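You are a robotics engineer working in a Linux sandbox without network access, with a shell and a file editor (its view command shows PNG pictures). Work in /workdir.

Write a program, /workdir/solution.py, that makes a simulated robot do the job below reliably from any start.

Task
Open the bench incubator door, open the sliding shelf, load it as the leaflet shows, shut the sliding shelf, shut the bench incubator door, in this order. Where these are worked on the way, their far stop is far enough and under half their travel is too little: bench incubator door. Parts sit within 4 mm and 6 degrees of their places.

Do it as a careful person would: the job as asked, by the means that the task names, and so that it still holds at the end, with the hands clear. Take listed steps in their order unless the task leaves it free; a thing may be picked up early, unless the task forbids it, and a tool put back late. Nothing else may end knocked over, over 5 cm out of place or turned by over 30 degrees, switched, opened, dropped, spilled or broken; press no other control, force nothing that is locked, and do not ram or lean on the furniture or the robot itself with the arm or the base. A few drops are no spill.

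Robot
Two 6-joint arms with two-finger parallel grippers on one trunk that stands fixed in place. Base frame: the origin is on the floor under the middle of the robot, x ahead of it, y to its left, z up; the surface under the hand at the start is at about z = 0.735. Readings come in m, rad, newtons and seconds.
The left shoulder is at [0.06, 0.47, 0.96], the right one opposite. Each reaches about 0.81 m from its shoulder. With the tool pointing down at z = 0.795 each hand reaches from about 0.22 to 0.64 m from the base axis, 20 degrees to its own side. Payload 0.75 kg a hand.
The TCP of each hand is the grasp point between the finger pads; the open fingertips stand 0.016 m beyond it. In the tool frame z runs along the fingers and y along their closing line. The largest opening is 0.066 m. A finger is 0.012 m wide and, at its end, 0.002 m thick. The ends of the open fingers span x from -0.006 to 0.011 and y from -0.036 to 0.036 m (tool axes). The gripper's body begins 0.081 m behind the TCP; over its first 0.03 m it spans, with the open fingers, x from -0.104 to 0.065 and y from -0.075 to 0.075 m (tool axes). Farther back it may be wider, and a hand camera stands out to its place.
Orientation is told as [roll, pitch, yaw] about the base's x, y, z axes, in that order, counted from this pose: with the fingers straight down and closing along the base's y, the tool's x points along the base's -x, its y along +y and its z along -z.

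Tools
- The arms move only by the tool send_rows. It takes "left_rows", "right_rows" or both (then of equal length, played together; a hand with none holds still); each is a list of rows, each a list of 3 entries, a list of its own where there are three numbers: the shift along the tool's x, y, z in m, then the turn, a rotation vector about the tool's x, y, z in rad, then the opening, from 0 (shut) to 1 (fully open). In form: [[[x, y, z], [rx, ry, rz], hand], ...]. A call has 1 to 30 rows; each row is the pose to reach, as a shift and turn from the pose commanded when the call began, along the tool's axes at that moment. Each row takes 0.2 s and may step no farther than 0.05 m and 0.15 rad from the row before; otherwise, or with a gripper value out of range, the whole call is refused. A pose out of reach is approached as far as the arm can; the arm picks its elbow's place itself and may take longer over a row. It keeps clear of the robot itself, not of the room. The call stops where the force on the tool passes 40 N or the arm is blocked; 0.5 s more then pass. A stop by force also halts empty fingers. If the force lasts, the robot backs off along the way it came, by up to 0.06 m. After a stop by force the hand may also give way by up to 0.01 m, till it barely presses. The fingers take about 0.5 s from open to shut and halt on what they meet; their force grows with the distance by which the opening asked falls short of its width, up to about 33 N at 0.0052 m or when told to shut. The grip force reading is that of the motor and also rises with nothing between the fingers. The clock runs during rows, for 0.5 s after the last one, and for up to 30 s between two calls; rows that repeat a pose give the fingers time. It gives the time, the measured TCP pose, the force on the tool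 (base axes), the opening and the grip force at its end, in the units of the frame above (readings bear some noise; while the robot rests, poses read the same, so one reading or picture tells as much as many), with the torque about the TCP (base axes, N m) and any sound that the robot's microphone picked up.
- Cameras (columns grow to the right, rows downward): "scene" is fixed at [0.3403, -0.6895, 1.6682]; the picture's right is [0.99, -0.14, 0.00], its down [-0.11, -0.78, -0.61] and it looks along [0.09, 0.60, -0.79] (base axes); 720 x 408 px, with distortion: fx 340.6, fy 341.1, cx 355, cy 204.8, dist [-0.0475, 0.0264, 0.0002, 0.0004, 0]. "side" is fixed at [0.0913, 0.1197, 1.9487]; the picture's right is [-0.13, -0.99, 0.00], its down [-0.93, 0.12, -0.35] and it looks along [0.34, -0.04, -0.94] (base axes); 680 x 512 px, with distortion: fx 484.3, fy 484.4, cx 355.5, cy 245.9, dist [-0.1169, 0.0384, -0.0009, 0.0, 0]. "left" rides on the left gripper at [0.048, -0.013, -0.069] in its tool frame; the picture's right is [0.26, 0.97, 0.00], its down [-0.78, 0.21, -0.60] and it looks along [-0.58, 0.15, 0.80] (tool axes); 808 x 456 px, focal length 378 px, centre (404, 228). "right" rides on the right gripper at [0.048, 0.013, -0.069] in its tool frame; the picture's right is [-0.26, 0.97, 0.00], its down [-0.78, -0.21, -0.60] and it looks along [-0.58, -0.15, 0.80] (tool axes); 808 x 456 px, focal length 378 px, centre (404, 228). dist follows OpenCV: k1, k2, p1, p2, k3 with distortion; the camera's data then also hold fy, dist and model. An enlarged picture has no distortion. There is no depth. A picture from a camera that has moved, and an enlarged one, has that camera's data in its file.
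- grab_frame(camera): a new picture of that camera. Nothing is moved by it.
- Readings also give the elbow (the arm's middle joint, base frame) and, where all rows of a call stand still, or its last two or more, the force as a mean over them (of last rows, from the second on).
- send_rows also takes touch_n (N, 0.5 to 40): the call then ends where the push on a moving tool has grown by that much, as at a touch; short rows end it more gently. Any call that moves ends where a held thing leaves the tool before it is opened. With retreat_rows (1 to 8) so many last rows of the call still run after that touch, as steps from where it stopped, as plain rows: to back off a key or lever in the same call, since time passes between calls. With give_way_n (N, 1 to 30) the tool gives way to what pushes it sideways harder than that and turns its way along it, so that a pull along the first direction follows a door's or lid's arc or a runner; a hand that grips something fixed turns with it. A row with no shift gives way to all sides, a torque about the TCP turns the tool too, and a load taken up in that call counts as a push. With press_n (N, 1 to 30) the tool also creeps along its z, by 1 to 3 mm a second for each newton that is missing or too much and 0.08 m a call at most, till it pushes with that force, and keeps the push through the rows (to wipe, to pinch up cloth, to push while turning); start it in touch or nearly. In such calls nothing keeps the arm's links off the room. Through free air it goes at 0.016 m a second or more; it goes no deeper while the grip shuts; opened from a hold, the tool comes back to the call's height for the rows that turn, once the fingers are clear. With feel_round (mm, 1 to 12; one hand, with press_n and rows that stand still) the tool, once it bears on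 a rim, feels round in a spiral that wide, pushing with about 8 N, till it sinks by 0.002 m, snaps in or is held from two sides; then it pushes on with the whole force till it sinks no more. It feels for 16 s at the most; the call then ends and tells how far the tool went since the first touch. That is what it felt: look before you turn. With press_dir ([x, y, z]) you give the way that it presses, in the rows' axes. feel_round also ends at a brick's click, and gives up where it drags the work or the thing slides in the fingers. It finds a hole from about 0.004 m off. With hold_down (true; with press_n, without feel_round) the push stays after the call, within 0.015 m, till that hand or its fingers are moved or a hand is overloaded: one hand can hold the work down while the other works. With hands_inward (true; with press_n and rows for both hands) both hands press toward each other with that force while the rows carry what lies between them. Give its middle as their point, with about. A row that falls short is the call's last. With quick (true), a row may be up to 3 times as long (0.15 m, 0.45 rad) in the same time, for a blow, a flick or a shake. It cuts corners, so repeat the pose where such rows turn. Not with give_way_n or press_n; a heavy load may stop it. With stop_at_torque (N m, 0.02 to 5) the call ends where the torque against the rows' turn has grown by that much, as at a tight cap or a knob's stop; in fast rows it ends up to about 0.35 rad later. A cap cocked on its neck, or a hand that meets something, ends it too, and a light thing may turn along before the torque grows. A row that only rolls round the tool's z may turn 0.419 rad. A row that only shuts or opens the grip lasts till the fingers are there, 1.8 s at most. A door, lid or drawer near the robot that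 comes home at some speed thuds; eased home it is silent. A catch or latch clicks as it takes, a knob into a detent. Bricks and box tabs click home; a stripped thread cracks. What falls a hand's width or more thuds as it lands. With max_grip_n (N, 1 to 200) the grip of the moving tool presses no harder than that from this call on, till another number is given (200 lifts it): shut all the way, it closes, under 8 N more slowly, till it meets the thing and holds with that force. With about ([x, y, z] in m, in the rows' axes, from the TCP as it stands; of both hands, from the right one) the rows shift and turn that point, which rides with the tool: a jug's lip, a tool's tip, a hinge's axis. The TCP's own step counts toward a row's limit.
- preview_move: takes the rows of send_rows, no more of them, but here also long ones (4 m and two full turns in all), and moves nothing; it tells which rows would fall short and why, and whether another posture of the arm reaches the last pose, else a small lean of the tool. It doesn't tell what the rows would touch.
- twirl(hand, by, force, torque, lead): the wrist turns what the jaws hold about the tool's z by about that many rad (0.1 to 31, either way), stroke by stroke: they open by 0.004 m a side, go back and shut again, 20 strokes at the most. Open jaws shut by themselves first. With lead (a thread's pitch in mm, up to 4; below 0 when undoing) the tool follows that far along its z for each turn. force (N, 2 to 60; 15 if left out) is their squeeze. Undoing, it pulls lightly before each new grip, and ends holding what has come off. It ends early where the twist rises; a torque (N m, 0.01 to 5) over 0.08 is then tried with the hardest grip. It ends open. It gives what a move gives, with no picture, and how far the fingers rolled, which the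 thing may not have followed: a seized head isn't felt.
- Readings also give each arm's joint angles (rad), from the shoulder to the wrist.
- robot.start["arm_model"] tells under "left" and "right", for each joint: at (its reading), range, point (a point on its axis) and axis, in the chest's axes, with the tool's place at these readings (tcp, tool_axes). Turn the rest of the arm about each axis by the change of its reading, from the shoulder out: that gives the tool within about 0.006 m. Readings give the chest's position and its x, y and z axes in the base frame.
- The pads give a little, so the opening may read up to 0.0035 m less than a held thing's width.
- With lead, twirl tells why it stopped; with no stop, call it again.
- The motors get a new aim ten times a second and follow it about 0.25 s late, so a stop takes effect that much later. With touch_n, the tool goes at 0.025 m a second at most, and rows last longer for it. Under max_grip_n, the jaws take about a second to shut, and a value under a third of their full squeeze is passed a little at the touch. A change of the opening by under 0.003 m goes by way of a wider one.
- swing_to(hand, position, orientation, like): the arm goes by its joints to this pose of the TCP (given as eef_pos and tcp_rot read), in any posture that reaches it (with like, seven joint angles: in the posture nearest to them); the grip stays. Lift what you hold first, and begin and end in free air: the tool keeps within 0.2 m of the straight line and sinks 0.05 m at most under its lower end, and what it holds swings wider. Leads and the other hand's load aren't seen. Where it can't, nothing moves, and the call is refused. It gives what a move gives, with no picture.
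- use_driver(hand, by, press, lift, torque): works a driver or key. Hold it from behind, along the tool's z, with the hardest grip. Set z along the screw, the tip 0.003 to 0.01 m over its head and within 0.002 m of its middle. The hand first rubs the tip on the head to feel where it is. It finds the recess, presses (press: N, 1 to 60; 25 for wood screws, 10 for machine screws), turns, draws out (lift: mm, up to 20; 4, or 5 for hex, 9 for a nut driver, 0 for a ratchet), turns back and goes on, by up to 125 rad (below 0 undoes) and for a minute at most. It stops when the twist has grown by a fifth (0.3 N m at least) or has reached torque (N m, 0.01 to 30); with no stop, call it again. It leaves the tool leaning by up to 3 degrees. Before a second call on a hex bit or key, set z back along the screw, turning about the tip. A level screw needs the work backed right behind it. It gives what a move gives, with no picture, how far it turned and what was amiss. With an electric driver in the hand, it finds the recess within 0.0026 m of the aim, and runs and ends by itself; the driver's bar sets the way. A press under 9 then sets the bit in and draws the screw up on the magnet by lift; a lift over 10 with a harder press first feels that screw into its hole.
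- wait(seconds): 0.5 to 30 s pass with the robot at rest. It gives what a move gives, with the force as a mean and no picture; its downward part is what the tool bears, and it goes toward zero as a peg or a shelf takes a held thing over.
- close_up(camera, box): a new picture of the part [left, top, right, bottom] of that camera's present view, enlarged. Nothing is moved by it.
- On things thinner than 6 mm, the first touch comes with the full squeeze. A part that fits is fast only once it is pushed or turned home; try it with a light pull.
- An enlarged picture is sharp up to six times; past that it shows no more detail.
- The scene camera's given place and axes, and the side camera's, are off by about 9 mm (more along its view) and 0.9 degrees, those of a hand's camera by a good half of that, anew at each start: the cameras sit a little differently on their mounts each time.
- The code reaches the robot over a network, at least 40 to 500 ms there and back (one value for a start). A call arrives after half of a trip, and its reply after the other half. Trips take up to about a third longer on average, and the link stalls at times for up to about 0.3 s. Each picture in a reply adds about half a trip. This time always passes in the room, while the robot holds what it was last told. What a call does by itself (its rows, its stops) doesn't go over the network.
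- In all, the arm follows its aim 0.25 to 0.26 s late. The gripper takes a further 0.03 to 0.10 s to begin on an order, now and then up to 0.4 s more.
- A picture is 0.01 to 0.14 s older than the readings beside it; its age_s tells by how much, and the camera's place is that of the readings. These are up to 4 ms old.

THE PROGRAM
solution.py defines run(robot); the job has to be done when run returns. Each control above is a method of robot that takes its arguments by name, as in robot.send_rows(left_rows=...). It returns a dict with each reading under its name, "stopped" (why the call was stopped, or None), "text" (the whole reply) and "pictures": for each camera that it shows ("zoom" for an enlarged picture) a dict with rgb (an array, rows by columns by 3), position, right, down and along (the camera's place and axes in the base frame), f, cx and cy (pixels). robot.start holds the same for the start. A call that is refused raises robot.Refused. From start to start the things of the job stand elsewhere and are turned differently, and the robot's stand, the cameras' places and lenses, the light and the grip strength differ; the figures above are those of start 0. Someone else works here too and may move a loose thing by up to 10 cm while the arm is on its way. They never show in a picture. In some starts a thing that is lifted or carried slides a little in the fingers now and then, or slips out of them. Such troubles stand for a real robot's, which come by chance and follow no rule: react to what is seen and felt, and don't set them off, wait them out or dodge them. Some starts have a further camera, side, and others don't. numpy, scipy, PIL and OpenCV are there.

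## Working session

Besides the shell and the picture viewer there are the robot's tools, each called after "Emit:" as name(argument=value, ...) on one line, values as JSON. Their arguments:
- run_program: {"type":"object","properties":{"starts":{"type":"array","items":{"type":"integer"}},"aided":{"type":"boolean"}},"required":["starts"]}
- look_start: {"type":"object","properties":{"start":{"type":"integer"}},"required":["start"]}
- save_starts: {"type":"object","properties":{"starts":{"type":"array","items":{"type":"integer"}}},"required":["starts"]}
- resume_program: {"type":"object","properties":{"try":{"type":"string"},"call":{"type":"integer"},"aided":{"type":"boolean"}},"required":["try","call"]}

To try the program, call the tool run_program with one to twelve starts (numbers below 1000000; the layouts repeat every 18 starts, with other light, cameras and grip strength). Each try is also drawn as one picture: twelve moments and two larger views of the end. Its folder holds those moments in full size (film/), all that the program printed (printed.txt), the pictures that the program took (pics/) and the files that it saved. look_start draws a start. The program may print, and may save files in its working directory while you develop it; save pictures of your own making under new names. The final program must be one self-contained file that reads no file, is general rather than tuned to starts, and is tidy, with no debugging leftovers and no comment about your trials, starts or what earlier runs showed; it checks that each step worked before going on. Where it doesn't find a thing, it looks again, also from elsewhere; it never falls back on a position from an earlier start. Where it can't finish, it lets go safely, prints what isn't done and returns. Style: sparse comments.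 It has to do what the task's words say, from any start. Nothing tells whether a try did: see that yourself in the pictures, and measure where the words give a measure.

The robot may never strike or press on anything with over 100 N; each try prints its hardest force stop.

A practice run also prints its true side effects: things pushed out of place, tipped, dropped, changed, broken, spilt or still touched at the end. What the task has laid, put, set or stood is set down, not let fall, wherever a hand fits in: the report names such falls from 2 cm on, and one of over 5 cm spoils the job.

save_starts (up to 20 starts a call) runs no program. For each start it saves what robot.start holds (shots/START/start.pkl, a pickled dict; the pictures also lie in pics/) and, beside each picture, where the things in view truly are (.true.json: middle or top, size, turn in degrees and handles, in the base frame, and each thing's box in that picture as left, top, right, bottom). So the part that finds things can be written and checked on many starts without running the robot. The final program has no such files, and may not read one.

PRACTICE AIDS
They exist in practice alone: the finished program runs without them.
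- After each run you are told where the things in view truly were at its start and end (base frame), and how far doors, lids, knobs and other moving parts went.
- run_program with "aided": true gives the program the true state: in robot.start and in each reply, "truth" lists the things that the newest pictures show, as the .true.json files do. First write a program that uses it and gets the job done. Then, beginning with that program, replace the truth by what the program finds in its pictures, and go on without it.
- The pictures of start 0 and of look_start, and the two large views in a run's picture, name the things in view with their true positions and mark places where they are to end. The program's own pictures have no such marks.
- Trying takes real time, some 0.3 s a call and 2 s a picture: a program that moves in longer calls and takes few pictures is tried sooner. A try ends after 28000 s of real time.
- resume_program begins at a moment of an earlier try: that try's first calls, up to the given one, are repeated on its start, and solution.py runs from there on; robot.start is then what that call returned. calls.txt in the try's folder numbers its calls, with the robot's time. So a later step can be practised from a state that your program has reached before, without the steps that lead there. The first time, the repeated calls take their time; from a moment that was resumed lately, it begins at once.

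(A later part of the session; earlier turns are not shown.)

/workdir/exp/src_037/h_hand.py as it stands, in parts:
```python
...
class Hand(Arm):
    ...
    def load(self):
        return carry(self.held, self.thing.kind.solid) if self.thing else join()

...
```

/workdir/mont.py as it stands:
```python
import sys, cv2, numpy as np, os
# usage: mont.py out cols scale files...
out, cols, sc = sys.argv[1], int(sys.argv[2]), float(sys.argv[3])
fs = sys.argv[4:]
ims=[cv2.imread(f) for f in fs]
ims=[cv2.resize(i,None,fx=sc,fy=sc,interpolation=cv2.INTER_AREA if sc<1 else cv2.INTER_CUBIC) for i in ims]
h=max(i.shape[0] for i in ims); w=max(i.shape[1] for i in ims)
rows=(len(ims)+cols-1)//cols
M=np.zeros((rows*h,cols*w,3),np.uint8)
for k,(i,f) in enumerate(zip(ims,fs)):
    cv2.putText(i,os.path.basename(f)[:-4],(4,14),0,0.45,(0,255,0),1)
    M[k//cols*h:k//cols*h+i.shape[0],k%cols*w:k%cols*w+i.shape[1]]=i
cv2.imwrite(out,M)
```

Emit:
run_program(starts=[300,301,302,303,304,305,306,307,308,309,310,311])

```text
start 300: the program ran to its end; ended at 1994 s after 892 calls; force stops 0; side effects: none; picture: runs/037_start300/film.png
truly, at the start (base frame, m): bench incubator door middle [0.498, 0.011, 0.871], turned to 0.0 degrees (shut 0.0, open 150.0); sliding shelf middle [0.628, -0.003, 0.824], slid to 0.0 (shut 0.0, open 0.235); orange-capped flask middle [0.324, 0.404, 0.772], turned -87.0 degrees; blue-capped flask middle [0.332, 0.31, 0.772], turned -84.0 degrees; orange-capped flask middle [0.324, 0.235, 0.772], turned -88.0 degrees; blue-capped flask middle [0.46, 0.401, 0.772], turned -94.0 degrees; blue-capped flask middle [0.449, 0.321, 0.772], turned -89.0 degrees; orange-capped flask middle [0.451, 0.235, 0.772], turned -90.0 degrees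; dish carrier middle [0.405, -0.1, 0.752], turned 96.0 degrees; small culture dish middle [0.313, -0.29, 0.741], turned -148.0 degrees; small culture dish middle [0.263, -0.178, 0.741], turned -15.0 degrees; small culture dish middle [0.546, -0.296, 0.741], turned 9.0 degrees; small culture dish middle [0.524, -0.496, 0.741], turned 55.0 degrees; wick pan middle [0.443, -0.304, 0.747], turned 89.0 degrees; temperature logger middle [0.344, -0.465, 0.745], turned 2.0 degrees
truly, at the end (base frame, m): bench incubator door middle [0.498, 0.011, 0.871], turned to 0.0 degrees (shut 0.0, open 150.0); sliding shelf middle [0.628, -0.003, 0.824], slid to -0.0 (shut 0.0, open 0.235); orange-capped flask middle [0.597, -0.012, 0.888], turned -90.0 degrees; blue-capped flask middle [0.596, -0.098, 0.888], turned -90.0 degrees; orange-capped flask middle [0.596, -0.013, 0.862], turned -90.0 degrees; blue-capped flask middle [0.597, -0.099, 0.862], turned -90.0 degrees; blue-capped flask middle [0.597, -0.098, 0.836], turned -90.0 degrees; orange-capped flask middle [0.597, -0.013, 0.836], turned -90.0 degrees; dish carrier middle [0.611, 0.09, 0.84], turned 90.0 degrees; small culture dish middle [0.652, 0.069, 0.835], turned -89.0 degrees; small culture dish middle [0.652, 0.112, 0.835], turned 87.0 degrees; small culture dish middle [0.57, 0.069, 0.835], turned -176.0 degrees; small culture dish middle [0.57, 0.112, 0.835], turned -36.0 degrees; wick pan middle [0.692, -0.051, 0.835], turned 90.0 degrees; temperature logger middle [0.702, 0.088, 0.833], turned 90.0 degrees; light switch rocker middle [0.45, 0.645, 1.193], turned to 7.0 degrees (shut -7.0, open 7.0)
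truly, parts that move: bench incubator door turns from 0 (shut) to 150 (open) degrees: 0 at the start, 0 to 79.6 on the way, 0 at the end; sliding shelf slides from 0 (shut) to 235 (open) mm: 0 at the start, 0 to 196 on the way, -0 at the end; light switch rocker turns from -7 (shut) to 7 (open) degrees: 7 at the start, 7 to 7 on the way, 7 at the end

start 301: the program ran to its end; ended at 1796 s after 715 calls; force stops 5, the hardest at 40 N; side effects: bi door is still touched; picture: runs/037_start301/film.png
truly, at the start (base frame, m): bench incubator door middle [0.498, 0.061, 0.871], turned to 0.0 degrees (shut 0.0, open 150.0); sliding shelf middle [0.628, 0.047, 0.824], slid to 0.0 (shut 0.0, open 0.235); orange-capped flask middle [0.32, 0.452, 0.772], turned -86.0 degrees; blue-capped flask middle [0.322, 0.369, 0.772], turned -95.0 degrees; orange-capped flask middle [0.32, 0.279, 0.772], turned 116.0 degrees; blue-capped flask middle [0.441, 0.446, 0.772], turned -94.0 degrees; blue-capped flask middle [0.443, 0.371, 0.772], turned -84.0 degrees; orange-capped flask middle [0.451, 0.285, 0.772], turned -90.0 degrees; dish carrier middle [0.349, 0.145, 0.752], turned -174.0 degrees; small culture dish middle [0.433, -0.029, 0.741], turned 11.0 degrees; small culture dish middle [0.29, -0.37, 0.741], turned -44.0 degrees; small culture dish middle [0.434, -0.229, 0.741], turned 31.0 degrees; small culture dish middle [0.466, 0.044, 0.741], turned 8.0 degrees; wick pan middle [0.595, -0.354, 0.747], turned -71.0 degrees; temperature logger middle [0.511, -0.157, 0.745], turned -151.0 degrees
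truly, at the end (base frame, m): bench incubator door middle [0.327, -0.094, 0.871], turned to 79.2 degrees (shut 0.0, open 150.0); sliding shelf middle [0.439, 0.047, 0.824], slid to 0.1885 (shut 0.0, open 0.235); deck of the sliding shelf top [0.443, 0.05, 0.823], turned -90.0 degrees; orange-capped flask middle [0.32, 0.452, 0.772], turned -86.0 degrees; blue-capped flask middle [0.322, 0.369, 0.772], turned -95.0 degrees; orange-capped flask middle [0.32, 0.279, 0.772], turned 116.0 degrees; blue-capped flask middle [0.441, 0.446, 0.772], turned -94.0 degrees; blue-capped flask middle [0.443, 0.371, 0.772], turned -84.0 degrees; orange-capped flask middle [0.451, 0.285, 0.772], turned -90.0 degrees; dish carrier middle [0.393, 0.576, 0.752], turned -90.0 degrees; small culture dish middle [0.294, 0.627, 0.741], turned 161.0 degrees; small culture dish middle [0.29, -0.37, 0.741], turned -44.0 degrees; small culture dish middle [0.434, -0.229, 0.741], turned 31.0 degrees; small culture dish middle [0.293, 0.552, 0.741], turned -171.0 degrees; wick pan middle [0.5, -0.001, 0.839], turned 90.0 degrees; temperature logger middle [0.511, -0.157, 0.745], turned -151.0 degrees
truly, parts that move: bench incubator door turns from 0 (shut) to 150 (open) degrees: 0 at the start, 0 to 79.4 on the way, 79.2 at the end; sliding shelf slides from 0 (shut) to 235 (open) mm: 0 at the start, 0 to 192.8 on the way, 188.5 at the end; light switch rocker turns from -7 (shut) to 7 (open) degrees: 7 at the start, 7 to 7 on the way, 7 at the end
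Stopped while loading part 1 (pan): the left arm was stopped: stopped in row 6 (left hand): the force on the tool passed its limit at 40 N (the readings are from after the stop); the commanded pose is now the measured one. Not done: loading part 1 (pan), loading part 2 (logger), loading part 3 (carrier), loading part 4 (dish), loading part 5 (dish), loading part 6 (dish), loading part 7 (dish), loading part 8 (orange flask), loading part 9 (orange flask), loading part 10 (orange flask), loading part 11 (blue flask), loading part 12 (blue flask), loading part 13 (blue flask), checking the dishes, shutting the shelf, shutting the door, clearing the hands

start 302: the program ran to its end; ended at 2324 s after 934 calls; force stops 0; side effects: none; picture: runs/037_start302/film.png
truly, at the start (base frame, m): bench incubator door middle [0.498, 0.011, 0.871], turned to 0.0 degrees (shut 0.0, open 150.0); sliding shelf middle [0.628, -0.003, 0.824], slid to 0.0 (shut 0.0, open 0.235); orange-capped flask middle [0.337, 0.395, 0.772], turned -89.0 degrees; blue-capped flask middle [0.342, 0.319, 0.772], turned -97.0 degrees; orange-capped flask middle [0.34, 0.243, 0.772], turned -93.0 degrees; blue-capped flask middle [0.452, 0.405, 0.772], turned -92.0 degrees; blue-capped flask middle [0.486, 0.317, 0.772], turned 99.0 degrees; orange-capped flask middle [0.451, 0.235, 0.772], turned -90.0 degrees; dish carrier middle [0.324, -0.188, 0.752], turned -137.0 degrees; small culture dish middle [0.623, -0.252, 0.741], turned 62.0 degrees; small culture dish middle [0.34, -0.339, 0.741], turned -34.0 degrees; small culture dish middle [0.271, -0.481, 0.741], turned -34.0 degrees; small culture dish middle [0.478, -0.244, 0.741], turned -107.0 degrees; wick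 pan middle [0.323, 0.064, 0.747], turned 164.0 degrees; temperature logger middle [0.457, -0.166, 0.745], turned -82.0 degrees
truly, at the end (base frame, m): bench incubator door middle [0.498, 0.011, 0.871], turned to -0.0 degrees (shut 0.0, open 150.0); sliding shelf middle [0.628, -0.003, 0.824], slid to -0.0 (shut 0.0, open 0.235); orange-capped flask middle [0.597, -0.013, 0.888], turned -90.0 degrees; blue-capped flask middle [0.596, -0.099, 0.862], turned -90.0 degrees; orange-capped flask middle [0.597, -0.013, 0.836], turned -89.0 degrees; blue-capped flask middle [0.597, -0.099, 0.836], turned -90.0 degrees; blue-capped flask middle [0.596, -0.098, 0.888], turned -90.0 degrees; orange-capped flask middle [0.597, -0.013, 0.862], turned -90.0 degrees; dish carrier middle [0.61, 0.088, 0.84], turned -90.0 degrees; small culture dish middle [0.651, 0.065, 0.835], turned 2.0 degrees; small culture dish middle [0.569, 0.066, 0.835], turned 101.0 degrees; small culture dish middle [0.569, 0.109, 0.835], turned -65.0 degrees; small culture dish middle [0.651, 0.109, 0.835], turned 148.0 degrees; wick pan middle [0.691, -0.052, 0.835], turned 90.0 degrees; temperature logger middle [0.701, 0.089, 0.833], turned -90.0 degrees; light switch rocker middle [0.45, 0.645, 1.193], turned to 7.0 degrees (shut -7.0, open 7.0)
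truly, parts that move: bench incubator door turns from 0 (shut) to 150 (open) degrees: 0 at the start, 0 to 79.5 on the way, -0 at the end; sliding shelf slides from 0 (shut) to 235 (open) mm: 0 at the start, 0 to 194.5 on the way, -0 at the end; light switch rocker turns from -7 (shut) to 7 (open) degrees: 7 at the start, 7 to 7 on the way, 7 at the end

start 303: the program ran to its end; ended at 1873 s after 852 calls; force stops 0; side effects: none; picture: runs/037_start303/film.png
truly, at the start (base frame, m): bench incubator door middle [0.498, 0.011, 0.871], turned to 0.0 degrees (shut 0.0, open 150.0); sliding shelf middle [0.628, -0.003, 0.824], slid to 0.0 (shut 0.0, open 0.235); orange-capped flask middle [0.331, 0.411, 0.772], turned 106.0 degrees; blue-capped flask middle [0.324, 0.321, 0.772], turned -94.0 degrees; orange-capped flask middle [0.324, 0.235, 0.772], turned -88.0 degrees; blue-capped flask middle [0.448, 0.399, 0.772], turned -93.0 degrees; blue-capped flask middle [0.445, 0.316, 0.772], turned -78.0 degrees; orange-capped flask middle [0.459, 0.238, 0.772], turned -88.0 degrees; dish carrier middle [0.325, -0.242, 0.752], turned -79.0 degrees; small culture dish middle [0.49, -0.418, 0.741], turned -63.0 degrees; small culture dish middle [0.369, -0.371, 0.741], turned -126.0 degrees; small culture dish middle [0.42, -0.518, 0.741], turned 0.0 degrees; small culture dish middle [0.44, -0.142, 0.741], turned 171.0 degrees; wick pan middle [0.486, -0.274, 0.747], turned 75.0 degrees; temperature logger middle [0.321, -0.03, 0.745], turned -64.0 degrees
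truly, at the end (base frame, m): bench incubator door middle [0.498, 0.011, 0.871], turned to -0.0 degrees (shut 0.0, open 150.0); orange-capped flask middle [0.597, -0.012, 0.862], turned -90.0 degrees; blue-capped flask middle [0.596, -0.099, 0.862], turned -90.0 degrees; orange-capped flask middle [0.597, -0.013, 0.888], turned -90.0 degrees; blue-capped flask middle [0.596, -0.099, 0.836], turned -90.0 degrees; blue-capped flask middle [0.597, -0.098, 0.888], turned -90.0 degrees; orange-capped flask middle [0.596, -0.013, 0.836], turned -90.0 degrees; dish carrier middle [0.61, 0.09, 0.84], turned 90.0 degrees; small culture dish middle [0.569, 0.112, 0.835], turned 163.0 degrees; small culture dish middle [0.652, 0.111, 0.835], turned -35.0 degrees; small culture dish middle [0.651, 0.068, 0.835], turned -105.0 degrees; small culture dish middle [0.57, 0.068, 0.835], turned -85.0 degrees; wick pan middle [0.692, -0.051, 0.835], turned -90.0 degrees; temperature logger middle [0.702, 0.09, 0.833], turned 90.0 degrees; light switch rocker middle [0.45, 0.645, 1.193], turned to 7.0 degrees (shut -7.0, open 7.0)
truly, parts that move: bench incubator door turns from 0 (shut) to 150 (open) degrees: 0 at the start, 0 to 79.7 on the way, -0 at the end; sliding shelf slides from 0 (shut) to 235 (open) mm: 0 at the start, 0 to 196.6 on the way, -0 at the end; light switch rocker turns from -7 (shut) to 7 (open) degrees: 7 at the start, 7 to 7 on the way, 7 at the end

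start 304: the program ran to its end; ended at 1767 s after 846 calls; force stops 0; side effects: none; picture: runs/037_start304/film.png
truly, at the start (base frame, m): bench incubator door middle [0.498, 0.011, 0.871], turned to 0.0 degrees (shut 0.0, open 150.0); sliding shelf middle [0.628, -0.003, 0.824], slid to 0.0 (shut 0.0, open 0.235); orange-capped flask middle [0.323, 0.405, 0.772], turned -87.0 degrees; blue-capped flask middle [0.332, 0.318, 0.772], turned -106.0 degrees; orange-capped flask middle [0.338, 0.233, 0.772], turned -96.0 degrees; blue-capped flask middle [0.441, 0.405, 0.772], turned -91.0 degrees; blue-capped flask middle [0.452, 0.325, 0.772], turned -84.0 degrees; orange-capped flask middle [0.453, 0.245, 0.772], turned -94.0 degrees; dish carrier middle [0.349, -0.069, 0.752], turned -177.0 degrees; small culture dish middle [0.575, -0.325, 0.741], turned -36.0 degrees; small culture dish middle [0.579, -0.226, 0.741], turned -50.0 degrees; small culture dish middle [0.455, -0.338, 0.741], turned 146.0 degrees; small culture dish middle [0.31, -0.5, 0.741], turned 104.0 degrees; wick pan middle [0.418, 0.095, 0.747], turned -160.0 degrees; temperature logger middle [0.485, -0.062, 0.745], turned -102.0 degrees; leaflet middle [0.692, 0.413, 0.868], turned -76.0 degrees
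truly, at the end (base frame, m): bench incubator door middle [0.498, 0.011, 0.871], turned to 0.0 degrees (shut 0.0, open 150.0); sliding shelf middle [0.628, -0.003, 0.824], slid to -0.0 (shut 0.0, open 0.235); orange-capped flask middle [0.596, -0.011, 0.888], turned -90.0 degrees; blue-capped flask middle [0.596, -0.097, 0.862], turned -90.0 degrees; orange-capped flask middle [0.596, -0.011, 0.836], turned -90.0 degrees; blue-capped flask middle [0.596, -0.097, 0.836], turned -90.0 degrees; blue-capped flask middle [0.596, -0.098, 0.888], turned -90.0 degrees; orange-capped flask middle [0.597, -0.012, 0.862], turned -90.0 degrees; dish carrier middle [0.609, 0.09, 0.84], turned 90.0 degrees; small culture dish middle [0.649, 0.112, 0.835], turned -36.0 degrees; small culture dish middle [0.65, 0.069, 0.835], turned -156.0 degrees; small culture dish middle [0.567, 0.069, 0.835], turned 10.0 degrees; small culture dish middle [0.567, 0.112, 0.835], turned 103.0 degrees; wick pan middle [0.691, -0.051, 0.835], turned -90.0 degrees; temperature logger middle [0.701, 0.09, 0.833], turned 91.0 degrees; light switch rocker middle [0.45, 0.645, 1.193], turned to 7.0 degrees (shut -7.0, open 7.0)
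truly, parts that move: bench incubator door turns from 0 (shut) to 150 (open) degrees: 0 at the start, 0 to 79.6 on the way, 0 at the end; sliding shelf slides from 0 (shut) to 235 (open) mm: 0 at the start, 0 to 195.3 on the way, -0 at the end; light switch rocker turns from -7 (shut) to 7 (open) degrees: 7 at the start, 7 to 7 on the way, 7 at the end

start 305: the program ran to its end; ended at 1995 s after 831 calls; force stops 1, the hardest at 40 N; side effects: bi door is still touched; picture: runs/037_start305/film.png
truly, at the start (base frame, m): bench incubator door middle [0.498, 0.061, 0.871], turned to 0.0 degrees (shut 0.0, open 150.0); sliding shelf middle [0.628, 0.047, 0.824], slid to 0.0 (shut 0.0, open 0.235); orange-capped flask middle [0.338, 0.448, 0.772], turned -90.0 degrees; blue-capped flask middle [0.31, 0.367, 0.772], turned 94.0 degrees; orange-capped flask middle [0.323, 0.285, 0.772], turned -88.0 degrees; blue-capped flask middle [0.451, 0.456, 0.772], turned -92.0 degrees; blue-capped flask middle [0.451, 0.375, 0.772], turned -93.0 degrees; orange-capped flask middle [0.442, 0.304, 0.772], turned -86.0 degrees; dish carrier middle [0.414, -0.124, 0.752], turned -111.0 degrees; small culture dish middle [0.36, 0.1, 0.741], turned 8.0 degrees; small culture dish middle [0.516, -0.258, 0.741], turned -76.0 degrees; small culture dish middle [0.441, -0.247, 0.741], turned -126.0 degrees; small culture dish middle [0.353, 0.014, 0.741], turned -44.0 degrees; wick pan middle [0.468, 0.029, 0.747], turned 124.0 degrees; temperature logger middle [0.394, -0.323, 0.745], turned 8.0 degrees
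truly, at the end (base frame, m): bench incubator door middle [0.327, -0.094, 0.871], turned to 79.2 degrees (shut 0.0, open 150.0); sliding shelf middle [0.439, 0.047, 0.824], slid to 0.189 (shut 0.0, open 0.235); deck of the sliding shelf top [0.443, 0.05, 0.823], turned -90.0 degrees; orange-capped flask middle [0.267, 0.606, 0.748], turned -113.0 degrees; blue-capped flask middle [0.349, 0.453, 0.772], turned 90.0 degrees; orange-capped flask middle [0.369, 0.556, 0.748], turned -113.0 degrees; blue-capped flask middle [0.279, 0.016, 0.748], turned 0.0 degrees; blue-capped flask middle [0.451, 0.375, 0.772], turned -93.0 degrees; orange-capped flask middle [0.442, 0.304, 0.772], turned -86.0 degrees; dish carrier middle [0.339, -0.227, 0.752], turned 90.0 degrees; small culture dish middle [0.357, 0.626, 0.741], turned 83.0 degrees; small culture dish middle [0.516, -0.258, 0.741], turned -76.0 degrees; small culture dish middle [0.441, -0.247, 0.741], turned -126.0 degrees; small culture dish middle [0.471, 0.573, 0.741], turned -113.0 degrees; wick pan middle [0.504, -0.006, 0.839], turned 91.0 degrees; temperature logger middle [0.394, -0.323, 0.745], turned 8.0 degrees
truly, parts that move: bench incubator door turns from 0 (shut) to 150 (open) degrees: 0 at the start, 0 to 79.6 on the way, 79.2 at the end; sliding shelf slides from 0 (shut) to 235 (open) mm: 0 at the start, 0 to 195.7 on the way, 189 at the end; light switch rocker turns from -7 (shut) to 7 (open) degrees: 7 at the start, 7 to 7 on the way, 7 at the end
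Stopped while loading part 1 (pan): no hand can get at the pan. Not done: loading part 1 (pan), loading part 2 (logger), loading part 3 (carrier), loading part 4 (dish), loading part 5 (dish), loading part 6 (dish), loading part 7 (dish), loading part 8 (orange flask), loading part 9 (orange flask), loading part 10 (orange flask), loading part 11 (blue flask), loading part 12 (blue flask), loading part 13 (blue flask), checking the dishes, shutting the shelf, shutting the door, clearing the hands

start 306: the program ran to its end; ended at 1944 s after 929 calls; force stops 1, the hardest at 40 N; side effects: none; picture: runs/037_start306/film.png
truly, at the start (base frame, m): bench incubator door middle [0.498, 0.061, 0.871], turned to 0.0 degrees (shut 0.0, open 150.0); sliding shelf middle [0.628, 0.047, 0.824], slid to 0.0 (shut 0.0, open 0.235); orange-capped flask middle [0.324, 0.454, 0.772], turned -87.0 degrees; blue-capped flask middle [0.328, 0.37, 0.772], turned -99.0 degrees; orange-capped flask middle [0.32, 0.289, 0.772], turned -87.0 degrees; blue-capped flask middle [0.456, 0.45, 0.772], turned -93.0 degrees; blue-capped flask middle [0.45, 0.358, 0.772], turned -83.0 degrees; orange-capped flask middle [0.451, 0.285, 0.772], turned -90.0 degrees; dish carrier middle [0.42, 0.028, 0.752], turned -25.0 degrees; small culture dish middle [0.272, -0.085, 0.741], turned 65.0 degrees; small culture dish middle [0.379, -0.364, 0.741], turned 80.0 degrees; small culture dish middle [0.301, 0.07, 0.741], turned 87.0 degrees; small culture dish middle [0.276, -0.324, 0.741], turned 25.0 degrees; wick pan middle [0.494, -0.254, 0.747], turned -172.0 degrees; temperature logger middle [0.423, -0.456, 0.745], turned -116.0 degrees
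truly, at the end (base frame, m): bench incubator door middle [0.498, 0.061, 0.871], turned to 0.0 degrees (shut 0.0, open 150.0); sliding shelf middle [0.628, 0.047, 0.824], slid to -0.0 (shut 0.0, open 0.235); orange-capped flask middle [0.597, 0.038, 0.888], turned -90.0 degrees; blue-capped flask middle [0.597, -0.048, 0.862], turned -90.0 degrees; orange-capped flask middle [0.597, 0.038, 0.836], turned -90.0 degrees; blue-capped flask middle [0.597, -0.049, 0.836], turned -90.0 degrees; orange-capped flask middle [0.597, 0.037, 0.862], turned -90.0 degrees; dish carrier middle [0.61, 0.139, 0.84], turned -90.0 degrees; small culture dish middle [0.651, 0.118, 0.835], turned -161.0 degrees; small culture dish middle [0.569, 0.161, 0.835], turned 128.0 degrees; small culture dish middle [0.651, 0.161, 0.835], turned 91.0 degrees; small culture dish middle [0.569, 0.117, 0.835], turned 70.0 degrees; wick pan middle [0.693, -0.002, 0.835], turned 90.0 degrees; temperature logger middle [0.703, 0.138, 0.833], turned 90.0 degrees; light switch rocker middle [0.45, 0.695, 1.193], turned to 7.0 degrees (shut -7.0, open 7.0)
truly, parts that move: bench incubator door turns from 0 (shut) to 150 (open) degrees: 0 at the start, 0 to 79.6 on the way, 0 at the end; sliding shelf slides from 0 (shut) to 235 (open) mm: 0 at the start, 0 to 195.5 on the way, -0 at the end; light switch rocker turns from -7 (shut) to 7 (open) degrees: 7 at the start, 7 to 7 on the way, 7 at the end

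start 307: the program ran to its end; ended at 1842 s after 851 calls; force stops 0; side effects: none; picture: runs/037_start307/film.png
truly, at the start (base frame, m): bench incubator door middle [0.498, 0.061, 0.871], turned to 0.0 degrees (shut 0.0, open 150.0); sliding shelf middle [0.628, 0.047, 0.824], slid to 0.0 (shut 0.0, open 0.235); orange-capped flask middle [0.324, 0.454, 0.772], turned -87.0 degrees; blue-capped flask middle [0.302, 0.383, 0.772], turned -91.0 degrees; orange-capped flask middle [0.34, 0.283, 0.772], turned 172.0 degrees; blue-capped flask middle [0.452, 0.455, 0.772], turned -92.0 degrees; blue-capped flask middle [0.437, 0.375, 0.772], turned -95.0 degrees; orange-capped flask middle [0.446, 0.291, 0.772], turned -83.0 degrees; dish carrier middle [0.278, -0.304, 0.752], turned -25.0 degrees; small culture dish middle [0.486, -0.347, 0.741], turned -1.0 degrees; small culture dish middle [0.36, -0.529, 0.741], turned 38.0 degrees; small culture dish middle [0.3, -0.443, 0.741], turned 26.0 degrees; small culture dish middle [0.423, -0.22, 0.741], turned 45.0 degrees; wick pan middle [0.346, -0.022, 0.747], turned -5.0 degrees; temperature logger middle [0.552, -0.279, 0.745], turned -143.0 degrees
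truly, at the end (base frame, m): bench incubator door middle [0.498, 0.061, 0.871], turned to 0.0 degrees (shut 0.0, open 150.0); sliding shelf middle [0.628, 0.047, 0.824], slid to -0.0 (shut 0.0, open 0.235); orange-capped flask middle [0.596, 0.037, 0.888], turned -90.0 degrees; blue-capped flask middle [0.596, -0.049, 0.888], turned -90.0 degrees; orange-capped flask middle [0.596, 0.038, 0.836], turned -90.0 degrees; blue-capped flask middle [0.597, -0.048, 0.862], turned -90.0 degrees; blue-capped flask middle [0.596, -0.048, 0.836], turned -89.0 degrees; orange-capped flask middle [0.596, 0.038, 0.862], turned -90.0 degrees; dish carrier middle [0.61, 0.14, 0.84], turned -90.0 degrees; small culture dish middle [0.651, 0.161, 0.835], turned 101.0 degrees; small culture dish middle [0.651, 0.118, 0.835], turned 60.0 degrees; wick pan middle [0.692, -0.002, 0.835], turned -91.0 degrees; temperature logger middle [0.702, 0.14, 0.833], turned -89.0 degrees; light switch rocker middle [0.45, 0.695, 1.193], turned to 7.0 degrees (shut -7.0, open 7.0)
truly, parts that move: bench incubator door turns from 0 (shut) to 150 (open) degrees: 0 at the start, 0 to 79.8 on the way, 0 at the end; sliding shelf slides from 0 (shut) to 235 (open) mm: 0 at the start, 0 to 198.3 on the way, -0 at the end; light switch rocker turns from -7 (shut) to 7 (open) degrees: 7 at the start, 7 to 7 on the way, 7 at the end

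start 308: the program ran to its end; ended at 1958 s after 875 calls; force stops 0; side effects: none; picture: runs/037_start308/film.png
truly, at the start (base frame, m): bench incubator door middle [0.498, 0.011, 0.871], turned to 0.0 degrees (shut 0.0, open 150.0); sliding shelf middle [0.628, -0.003, 0.824], slid to 0.0 (shut 0.0, open 0.235); orange-capped flask middle [0.327, 0.399, 0.772], turned -82.0 degrees; blue-capped flask middle [0.339, 0.316, 0.772], turned -88.0 degrees; orange-capped flask middle [0.324, 0.235, 0.772], turned -88.0 degrees; blue-capped flask middle [0.452, 0.393, 0.772], turned -93.0 degrees; blue-capped flask middle [0.452, 0.319, 0.772], turned -86.0 degrees; orange-capped flask middle [0.443, 0.248, 0.772], turned -88.0 degrees; dish carrier middle [0.288, -0.091, 0.752], turned -100.0 degrees; small culture dish middle [0.402, -0.231, 0.741], turned 145.0 degrees; small culture dish middle [0.334, -0.505, 0.741], turned 159.0 degrees; small culture dish middle [0.28, -0.198, 0.741], turned 67.0 degrees; small culture dish middle [0.456, -0.346, 0.741], turned 34.0 degrees; wick pan middle [0.371, 0.046, 0.747], turned 82.0 degrees; temperature logger middle [0.56, -0.271, 0.745], turned 107.0 degrees
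truly, at the end (base frame, m): bench incubator door middle [0.498, 0.011, 0.871], turned to -0.0 degrees (shut 0.0, open 150.0); sliding shelf middle [0.628, -0.003, 0.824], slid to 0.0 (shut 0.0, open 0.235); orange-capped flask middle [0.597, -0.013, 0.888], turned -90.0 degrees; blue-capped flask middle [0.597, -0.099, 0.862], turned -90.0 degrees; orange-capped flask middle [0.597, -0.013, 0.836], turned -90.0 degrees; blue-capped flask middle [0.597, -0.099, 0.836], turned -90.0 degrees; blue-capped flask middle [0.596, -0.098, 0.888], turned -90.0 degrees; orange-capped flask middle [0.597, -0.013, 0.862], turned -90.0 degrees; dish carrier middle [0.611, 0.088, 0.84], turned -90.0 degrees; small culture dish middle [0.651, 0.066, 0.835], turned -19.0 degrees; small culture dish middle [0.569, 0.109, 0.835], turned 84.0 degrees; small culture dish middle [0.652, 0.109, 0.835], turned -83.0 degrees; small culture dish middle [0.569, 0.066, 0.835], turned 35.0 degrees; wick pan middle [0.692, -0.052, 0.835], turned -90.0 degrees; temperature logger middle [0.702, 0.089, 0.833], turned -90.0 degrees; light switch rocker middle [0.45, 0.645, 1.193], turned to 7.0 degrees (shut -7.0, open 7.0)
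truly, parts that move: bench incubator door turns from 0 (shut) to 150 (open) degrees: 0 at the start, 0 to 79.6 on the way, -0 at the end; sliding shelf slides from 0 (shut) to 235 (open) mm: 0 at the start, 0 to 195.4 on the way, 0 at the end; light switch rocker turns from -7 (shut) to 7 (open) degrees: 7 at the start, 7 to 7 on the way, 7 at the end

start 309: the program ran to its end; ended at 1912 s after 921 calls; force stops 0; side effects: none; picture: runs/037_start309/film.png
truly, at the start (base frame, m): bench incubator door middle [0.498, 0.061, 0.871], turned to 0.0 degrees (shut 0.0, open 150.0); sliding shelf middle [0.628, 0.047, 0.824], slid to 0.0 (shut 0.0, open 0.235); orange-capped flask middle [0.323, 0.455, 0.772], turned -87.0 degrees; blue-capped flask middle [0.323, 0.359, 0.772], turned -96.0 degrees; orange-capped flask middle [0.323, 0.285, 0.772], turned -88.0 degrees; blue-capped flask middle [0.448, 0.468, 0.772], turned 140.0 degrees; blue-capped flask middle [0.446, 0.372, 0.772], turned -91.0 degrees; orange-capped flask middle [0.445, 0.294, 0.772], turned -84.0 degrees; dish carrier middle [0.442, 0.109, 0.752], turned 173.0 degrees; small culture dish middle [0.377, -0.254, 0.741], turned -3.0 degrees; small culture dish middle [0.505, -0.369, 0.741], turned -63.0 degrees; small culture dish middle [0.343, -0.335, 0.741], turned 66.0 degrees; small culture dish middle [0.446, -0.194, 0.741], turned 176.0 degrees; wick pan middle [0.34, -0.166, 0.747], turned -27.0 degrees; temperature logger middle [0.449, -0.288, 0.745], turned 170.0 degrees
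truly, at the end (base frame, m): bench incubator door middle [0.498, 0.061, 0.871], turned to -0.0 degrees (shut 0.0, open 150.0); sliding shelf middle [0.628, 0.047, 0.824], slid to -0.0 (shut 0.0, open 0.235); orange-capped flask middle [0.596, 0.038, 0.888], turned -90.0 degrees; blue-capped flask middle [0.596, -0.048, 0.862], turned -89.0 degrees; orange-capped flask middle [0.596, 0.037, 0.862], turned -90.0 degrees; blue-capped flask middle [0.596, -0.049, 0.888], turned -90.0 degrees; blue-capped flask middle [0.597, -0.048, 0.836], turned -89.0 degrees; orange-capped flask middle [0.596, 0.037, 0.836], turned -90.0 degrees; dish carrier middle [0.609, 0.14, 0.84], turned 90.0 degrees; small culture dish middle [0.649, 0.118, 0.835], turned -141.0 degrees; small culture dish middle [0.567, 0.118, 0.835], turned -153.0 degrees; small culture dish middle [0.567, 0.161, 0.835], turned -97.0 degrees; small culture dish middle [0.65, 0.162, 0.835], turned 86.0 degrees; wick pan middle [0.692, -0.002, 0.835], turned 90.0 degrees; temperature logger middle [0.702, 0.14, 0.833], turned -90.0 degrees; light switch rocker middle [0.45, 0.695, 1.193], turned to 7.0 degrees (shut -7.0, open 7.0)
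truly, parts that move: bench incubator door turns from 0 (shut) to 150 (open) degrees: 0 at the start, 0 to 79.8 on the way, -0 at the end; sliding shelf slides from 0 (shut) to 235 (open) mm: 0 at the start, 0 to 198.7 on the way, -0 at the end; light switch rocker turns from -7 (shut) to 7 (open) degrees: 7 at the start, 7 to 7 on the way, 7 at the end

start 310: the program ran to its end; ended at 2562 s after 1115 calls; force stops 1, the hardest at 40 N; side effects: none; picture: runs/037_start310/film.png
truly, at the start (base frame, m): bench incubator door middle [0.498, 0.061, 0.871], turned to 0.0 degrees (shut 0.0, open 150.0); sliding shelf middle [0.628, 0.047, 0.824], slid to 0.0 (shut 0.0, open 0.235); orange-capped flask middle [0.328, 0.451, 0.772], turned -90.0 degrees; blue-capped flask middle [0.324, 0.371, 0.772], turned -94.0 degrees; orange-capped flask middle [0.324, 0.285, 0.772], turned -88.0 degrees; blue-capped flask middle [0.452, 0.455, 0.772], turned -92.0 degrees; blue-capped flask middle [0.45, 0.372, 0.772], turned 99.0 degrees; orange-capped flask middle [0.449, 0.295, 0.772], turned -93.0 degrees; dish carrier middle [0.505, -0.228, 0.752], turned 42.0 degrees; small culture dish middle [0.352, -0.025, 0.741], turned -68.0 degrees; small culture dish middle [0.411, -0.348, 0.741], turned -27.0 degrees; small culture dish middle [0.288, -0.282, 0.741], turned -40.0 degrees; small culture dish middle [0.486, -0.395, 0.741], turned 15.0 degrees; wick pan middle [0.383, 0.086, 0.747], turned -58.0 degrees; temperature logger middle [0.329, -0.396, 0.745], turned -68.0 degrees
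truly, at the end (base frame, m): bench incubator door middle [0.498, 0.061, 0.871], turned to 0.0 degrees (shut 0.0, open 150.0); sliding shelf middle [0.628, 0.047, 0.824], slid to -0.0 (shut 0.0, open 0.235); orange-capped flask middle [0.597, 0.037, 0.888], turned -90.0 degrees; blue-capped flask middle [0.597, -0.049, 0.862], turned -90.0 degrees; orange-capped flask middle [0.597, 0.038, 0.836], turned -90.0 degrees; blue-capped flask middle [0.597, -0.048, 0.836], turned -90.0 degrees; blue-capped flask middle [0.597, -0.049, 0.888], turned -90.0 degrees; orange-capped flask middle [0.597, 0.037, 0.862], turned -90.0 degrees; dish carrier middle [0.609, 0.14, 0.84], turned 90.0 degrees; small culture dish middle [0.65, 0.162, 0.835], turned 35.0 degrees; small culture dish middle [0.568, 0.119, 0.835], turned 152.0 degrees; small culture dish middle [0.65, 0.119, 0.835], turned 138.0 degrees; small culture dish middle [0.568, 0.162, 0.835], turned -95.0 degrees; wick pan middle [0.692, -0.001, 0.835], turned 90.0 degrees; temperature logger middle [0.703, 0.139, 0.833], turned 90.0 degrees
truly, parts that move: bench incubator door turns from 0 (shut) to 150 (open) degrees: 0 at the start, 0 to 79.6 on the way, 0 at the end; sliding shelf slides from 0 (shut) to 235 (open) mm: 0 at the start, 0 to 195.4 on the way, -0 at the end

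start 311: the program ran to its end; ended at 2054 s after 936 calls; force stops 0; side effects: none; picture: runs/037_start311/film.png
truly, at the start (base frame, m): bench incubator door middle [0.498, 0.011, 0.871], turned to 0.0 degrees (shut 0.0, open 150.0); sliding shelf middle [0.628, -0.003, 0.824], slid to 0.0 (shut 0.0, open 0.235); orange-capped flask middle [0.337, 0.39, 0.772], turned -90.0 degrees; blue-capped flask middle [0.334, 0.309, 0.772], turned -94.0 degrees; orange-capped flask middle [0.324, 0.235, 0.772], turned -88.0 degrees; blue-capped flask middle [0.452, 0.405, 0.772], turned -92.0 degrees; blue-capped flask middle [0.448, 0.307, 0.772], turned -92.0 degrees; orange-capped flask middle [0.451, 0.235, 0.772], turned -90.0 degrees; dish carrier middle [0.437, -0.016, 0.752], turned 164.0 degrees; small culture dish middle [0.385, -0.309, 0.741], turned -38.0 degrees; small culture dish middle [0.467, -0.201, 0.741], turned -27.0 degrees; small culture dish middle [0.313, -0.168, 0.741], turned -2.0 degrees; small culture dish middle [0.548, -0.421, 0.741], turned 103.0 degrees; wick pan middle [0.366, -0.442, 0.747], turned 119.0 degrees; temperature logger middle [0.265, -0.552, 0.745], turned -120.0 degrees
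truly, at the end (base frame, m): bench incubator door middle [0.498, 0.011, 0.871], turned to 0.0 degrees (shut 0.0, open 150.0); sliding shelf middle [0.628, -0.003, 0.824], slid to -0.0 (shut 0.0, open 0.235); orange-capped flask middle [0.597, -0.013, 0.888], turned -90.0 degrees; blue-capped flask middle [0.596, -0.098, 0.888], turned -91.0 degrees; orange-capped flask middle [0.596, -0.013, 0.862], turned -90.0 degrees; blue-capped flask middle [0.597, -0.099, 0.836], turned -90.0 degrees; blue-capped flask middle [0.596, -0.099, 0.862], turned -90.0 degrees; orange-capped flask middle [0.597, -0.013, 0.836], turned -90.0 degrees; dish carrier middle [0.609, 0.089, 0.84], turned 90.0 degrees; small culture dish middle [0.65, 0.067, 0.835], turned 38.0 degrees; small culture dish middle [0.568, 0.111, 0.835], turned 114.0 degrees; small culture dish middle [0.649, 0.111, 0.835], turned -62.0 degrees; small culture dish middle [0.567, 0.067, 0.835], turned -136.0 degrees; wick pan middle [0.691, -0.051, 0.835], turned -90.0 degrees; temperature logger middle [0.701, 0.09, 0.833], turned -90.0 degrees; light switch rocker middle [0.45, 0.645, 1.193], turned to 7.0 degrees (shut -7.0, open 7.0)
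truly, parts that move: bench incubator door turns from 0 (shut) to 150 (open) degrees: 0 at the start, 0 to 79.6 on the way, 0 at the end; sliding shelf slides from 0 (shut) to 235 (open) mm: 0 at the start, 0 to 194.7 on the way, -0 at the end; light switch rocker turns from -7 (shut) to 7 (open) degrees: 7 at the start, 7 to 7 on the way, 7 at the end
```

```bash
cd /workdir; ls runs/037_start301 runs/037_start301/pics | head -20; ls runs/037_start301/pics | wc -l; sed -n 1,5p runs/037_start301/calls.txt | cut -c1-300; grep -n -i 'stop' runs/037_start30{1,5,6}/calls.txt runs/037_start310/calls.txt | cut -c1-260
```

```text
runs/037_start301:
calls.txt
film
film.png
pics
printed.txt
solution.py

runs/037_start301/pics:
000_left.json
000_left.png
000_right.json
000_right.png
000_scene.json
000_scene.png
000_side.json
000_side.png
006_left.json
006_left.png
009_left.json
400
1 1.0 s swing_to
2 5.4 s send_rows
3 6.5 s swing_to
4 9.8 s send_rows
5 10.1 s grab_frame
```

View /workdir/runs/037_start301/film.png

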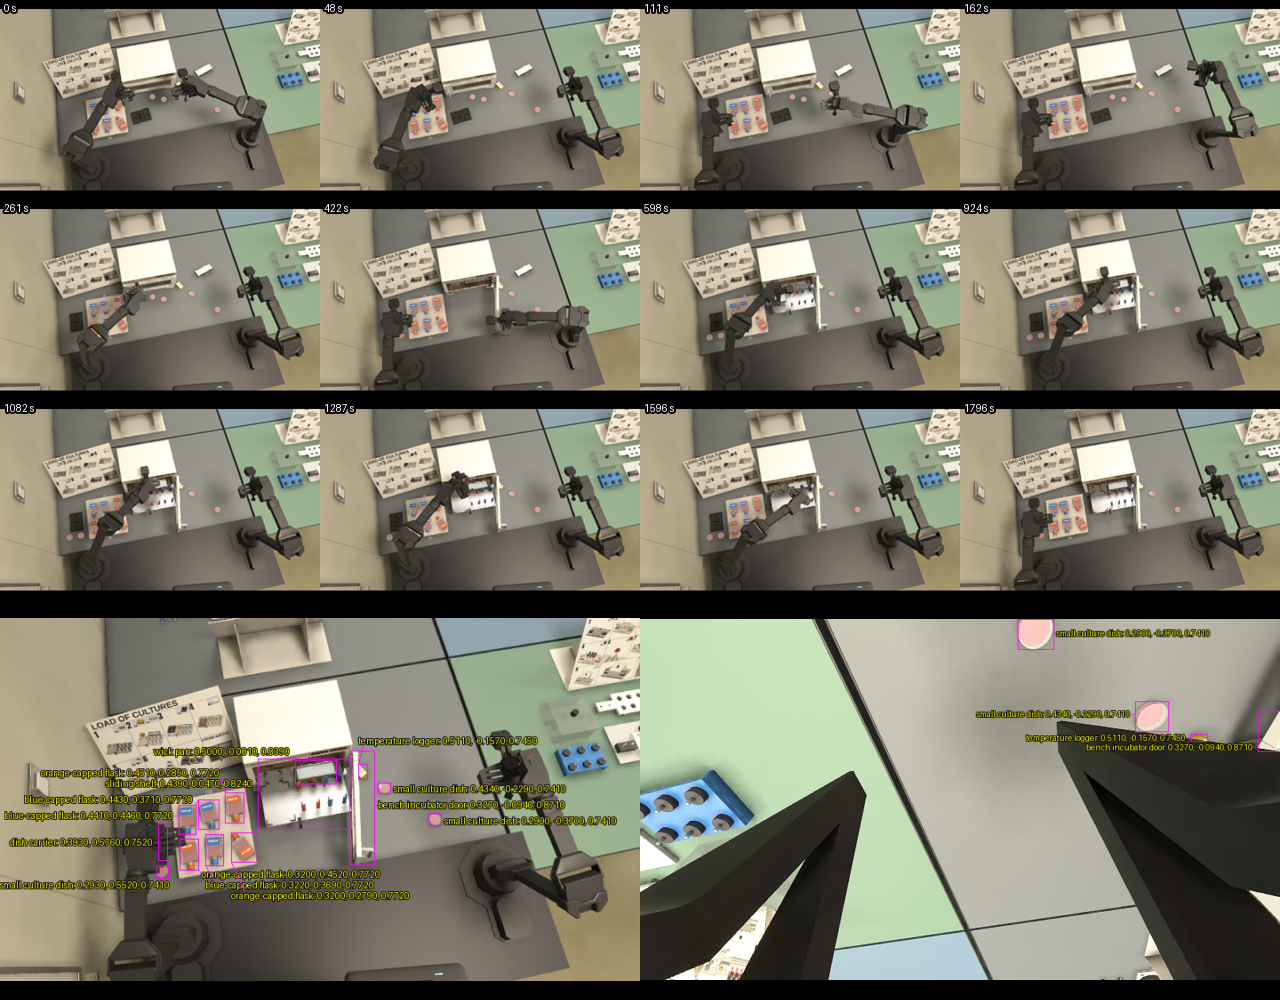

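```bash
cd /workdir && cat runs/037_start301/pics/006_left.json | head -40 | tr -d '\n ' | cut -c1-600; echo; cat > exp/pl.py <<'E'
import sys,glob,json,numpy as np
for f in sorted(glob.glob(f'/workdir/runs/{sys.argv[1]}/pics/*_[lr]*.json'), key=lambda f:int(f.split('/')[-1].split('_')[0])):
    n=int(f.split('/')[-1].split('_')[0])
    if int(sys.argv[2])<=n<=int(sys.argv[3]):
        j=json.load(open(f)); p=np.array(j['position'])*1e3
        print(f.split('/')[-1][:-5][:5], '%d,%d,%d'%tuple(p), end=' | ')
print()
E
python3 exp/pl.py 037_start301 280 2000; echo; python3 exp/pl.py 037_start305 280 2000
```

```text
{"position":[0.2164,0.0288,1.0191],"right":[0.427,0.9042,-0.0059],"down":[0.7231,-0.3375,0.6027],"along":[0.543,-0.2616,-0.798],"f":377.8,"cx":404.0,"cy":228.0,"age_s":0.044}

280_l 428,159,1058 | 282_l 362,188,931 | 286_l 364,190,916 | 288_l 363,191,914 | 291_l 391,182,915 | 293_l 428,134,916 | 295_l 438,49,915 | 300_l 438,51,911 | 310_l 440,49,903 | 329_l 353,47,1042 | 331_l 460,25,1059 | 334_l 467,116,1036 | 336_l 434,61,1077 | 338_l 309,-13,1019 | 341_l 484,84,1016 | 344_l 382,215,948 | 347_l 461,27,1053 | 350_l 395,72,1008 | 352_l 361,-14,1005 | 354_l 480,100,1101 | 356_l 448,39,1114 | 359_l 431,52,930 | 364_l 439,48,912 | 382_l 411,68,1057 | 384_l 267,1,1060 | 386_l 462,23,1060 | 388_l 432,4,1084 | 391_l 344,-12,973 | 394_l 479,85,1015 | 397_l 405,133,962 | 399_l 458,26,1055 | 403_l 393,71,1012 | 406_l 358,-15,1008 | 409_l 482,74,1045 | 411_l 458,28,1057 | 415_l 423,50,933 | 419_l 439,49,913 | 424_l 437,44,918 | 429_l 437,50,919 | 432_l 438,51,912 | 442_l 447,55,905 | 458_l 454,39,1064 | 460_l 417,-7,1007 | 463_l 329,110,1012 | 465_l 438,14,1085 | 467_l 351,-2,972 | 469_l 434,139,1053 | 472_l 366,96,960 | 476_l 466,39,1058 | 479_l 377,88,1000 | 481_l 364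,-3,1010 | 484_l 464,89,1042 | 486_l 433,64,1044 | 490_l 425,52,936 | 497_l 440,53,912 | 514_l 454,39,1067 | 516_l 346,27,1106 | 519_l 379,158,1003 | 521_l 436,13,1083 | 523_l 350,-2,972 | 525_l 432,137,1054 | 527_l 364,96,961 | 532_l 433,1,1050 | 534_l 462,89,1037 | 536_l 394,169,1033 | 538_l 363,-1,1004 | 540_l 470,85,1104 | 544_l 423,47,932 | 551_l 439,48,911 | 556_l 437,51,916 | 576_l 456,39,1068 | 578_l 374,-1,1050 | 581_l 382,157,1006 | 584_l 481,93,1013 | 587_l 345,-4,970 | 589_l 432,12,1086 | 591_l 387,107,974 | 594_l 437,61,1102 | 597_l 416,125,993 | 599_l 361,-7,1005 | 602_l 429,-4,1051 | 604_l 429,-4,1058 | 608_l 426,48,938 | 617_l 456,39,1066 | 620_l 374,0,1050 | 622_l 389,126,1031 | 624_l 478,89,1016 | 626_l 420,-3,1021 | 629_l 343,-6,968 | 632_l 404,139,961 | 635_l 432,-5,1049 | 637_l 479,105,1099 | 640_l 395,78,1008 | 642_l 321,-23,953 | 646_l 431,-2,1051 | 650_l 427,48,937 | 659_l 456,39,1062 | 661_l 369,25,1051 | 664_l 383,157,1006 | 667_l 478,88,1015 | 669_l 421,-3,1020 | 674_l 343,-7,971 | 677_l 406,139,960 | 679_l 461,33,1054 | 682_l 419,126,993 | 684_l 362,-8,1004 | 686_l 469,80,1102 | 688_l 469,80,1107 | 691_l 425,51,936 | 700_l 413,69,1059 | 702_l 270,1,1060 | 706_l 420,-7,1004 | 708_l 444,77,1014 | 710_l 343,-7,975 | 712_l 431,10,1088 | 714_l 372,221,941 | 716_l 461,35,1054 | 718_l 416,128,995 | 720_l 361,-6,1006 | 722_l 478,109,1101 | 724_l 432,-2,1051 | 728_l 426,47,939 | 738_l 457,38,1067 | 740_l 375,-1,1051 | 743_l 382,156,1006 | 745_l 444,75,1015 | 747_l 343,-6,975 | 749_l 431,10,1087 | 752_l 405,139,962 | 754_l 461,33,1054 | 757_l 418,126,993 | 759_l 362,-9,1005 | 761_l 480,106,1100 | 763_l 462,34,1053 | 768_l 429,47,940 | 

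281_l 391,645,851 | 289_l 429,104,940 | 298_l 352,84,1053 | 300_l 350,182,929 | 307_l 352,182,913 | 310_l 351,187,915 | 312_l 377,176,918 | 315_l 414,128,917 | 317_l 423,46,917 | 320_l 425,47,910 | 328_l 425,47,898 | 330_l 424,42,908 | 336_l 425,45,896 | 338_l 423,43,905 | 348_l 425,43,898 | 350_l 428,41,910 | 359_l 432,43,905 | 363_l 427,44,910 | 371_l 427,48,905 | 373_l 427,47,911 | 386_l 432,51,907 | 397_l 387,78,1124 | 399_l 513,118,1098 | 403_l 347,-32,1047 | 405_l 429,3,1097 | 407_l 334,-14,978 | 409_l 432,133,1062 | 411_l 380,228,949 | 413_l 454,77,1055 | 415_l 422,-14,1066 | 419_l 304,-31,962 | 421_l 365,84,1001 | 423_l 457,27,1073 | 427_l 424,40,924 | 441_l 374,69,1123 | 444_l 410,-19,1020 | 446_l 513,110,1043 | 448_l 458,31,1038 | 450_l 457,86,1019 | 453_l 338,-15,979 | 456_l 360,93,965 | 459_l 460,28,1070 | 461_l 425,-14,1065 | 464_l 467,197,1042 | 467_l 367,82,1001 | 469_l 459,27,1072 | 472_l 424,40,922 | 479_l 426,40,905 | 496_l 375,68,1124 | 498_l 453,34,1074 | 500_l 418,167,1015 | 502_l 399,9,1022 | 505_l 489,148,1059 | 508_l 329,-17,977 | 510_l 402,138,965 | 513_l 464,132,1028 | 515_l 396,29,1032 | 517_l 386,186,966 | 520_l 328,-34,981 | 523_r 514,-136,1107 | 525_r 426,-220,1022 | 527_r 514,-317,966 | 530_r 384,-98,1095 | 535_l 266,85,1035 | 537_l 287,-50,1029 | 539_l 172,26,1006 | 541_l 400,163,984 | 543_l 130,17,1026 | 546_l 200,-77,1105 | 548_l 257,140,1021 | 551_l 297,3,1010 | 553_l 497,237,1044 | 555_l 361,257,1007 | 557_l 475,346,1008 | 560_l 474,152,1041 | 562_l 480,196,1041 | 565_l 479,345,1028 | 567_l 336,249,1006 | 569_l 422,102,986 | 573_r 289,-193,1038 | 575_r 405,-161,1024 | 577_r 202,-117,1027 | 579_r 173,-229,990 | 582_l 317,197,1041 | 584_l 248,307,1018 | 586_l 187,158,1007 | 588_l 312,88,1005 | 590_l 295,245,1039 | 592_l 298,363,1018 | 596_l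 414,281,1022 | 598_l 323,130,1005 | 601_r 386,-298,1027 | 603_r 509,-329,1047 | 605_r 538,-407,1024 | 607_r 490,-150,988 | 610_r 283,-300,1043 | 612_r 387,-375,1028 | 615_r 367,-202,1007 | 618_r 188,-254,1008 | 620_r 170,-323,1045 | 622_r 280,-264,1030 | 624_r 253,-408,1026 | 626_r 160,-195,1008 | 629_l 423,385,1035 | 631_l 504,498,1025 | 633_l 462,293,1025 | 635_l 333,299,966 | 638_l 285,385,1042 | 640_l 392,456,1022 | 643_l 263,276,1005 | 645_l 184,439,1009 | 648_r 398,-509,1033 | 650_r 561,-457,1034 | 652_r 500,-603,1022 | 654_r 446,-344,990 | 656_r 280,-492,1046 | 658_r 403,-520,1032 | 662_r 318,-368,1007 | 664_r 189,-437,1010 | 666_r 182,-428,1024 | 668_r 255,-545,1044 | 670_r 177,-634,1029 | 672_r 95,-553,1027 | 676_l 480,603,1048 | 678_l 370,522,1008 | 680_l 503,474,1026 | 682_l 421,371,919 | 684_l 441,370,1021 | 687_l 484,487,1045 | 689_l 483,572,1024 | 691_l 362,456,1019 | 693_l 281,575,1043 | 695_l 392,637,1024 | 698_l 361,464,1005 | 700_l 221,483,1007 | 702_l 306,458,947 | 704_l 305,435,894 | 709_l 304,433,883 | 716_l 251,142,865 | 725_l 399,418,943 | 727_l 420,443,888 | 732_l 420,442,878 | 738_l 289,-21,863 | 747_l 324,508,909 | 749_l 307,558,866 | 755_l 306,556,854 | 759_l 335,648,863 | 768_l 351,533,1033 | 770_l 448,418,1020 | 772_l 283,375,1006 | 774_l 246,515,1008 | 776_l 231,445,1028 | 778_l 291,311,1028 | 780_l 386,457,1022 | 782_l 426,358,1006 | 784_l 389,569,1028 | 787_l 219,563,1027 | 789_l 254,654,1031 | 791_l 262,459,1005 | 794_l 508,404,1044 | 796_l 381,422,1018 | 798_l 476,530,1010 | 800_l 400,300,1007 | 803_l 420,279,1026 | 806_l 527,305,1044 | 808_l 480,194,1025 | 811_l 446,415,1008 | 813_l 471,600,1046 | 815_l 357,572,1008 | 818_l 502,475,1025 | 820_l 410,384,1024 | 822_l 316,196,1042 | 825_l 201,240,1020 | 827_l 345,341,1010 | 829_l 469,222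,980 | 832_l 388,315,983 | 834_l 274,350,901 | 841_l 275,350,889 | 844_l 316,439,896 | 852_l 316,334,935 | 855_l 288,267,887 | 859_l 287,268,878 | 863_l 334,557,862 | 872_l 240,205,915 | 874_l 252,144,871 | 880_l 254,145,860 | 886_l 232,608,867 | 
```

```bash
cd /workdir && P=runs/037_start301/pics; python3 mont.py v/a301.png 3 0.62 $P/295_left.png $P/300_left.png $P/310_left.png $P/338_left.png $P/364_left.png $P/432_left.png $P/442_left.png $P/467_left.png $P/608_left.png; P=runs/037_start305/pics; python3 mont.py v/a305.png 3 0.62 $P/320_left.png $P/328_left.png $P/336_left.png $P/348_left.png $P/359_left.png $P/386_left.png $P/407_left.png $P/479_left.png $P/508_left.png
```

```text
(no output)
```

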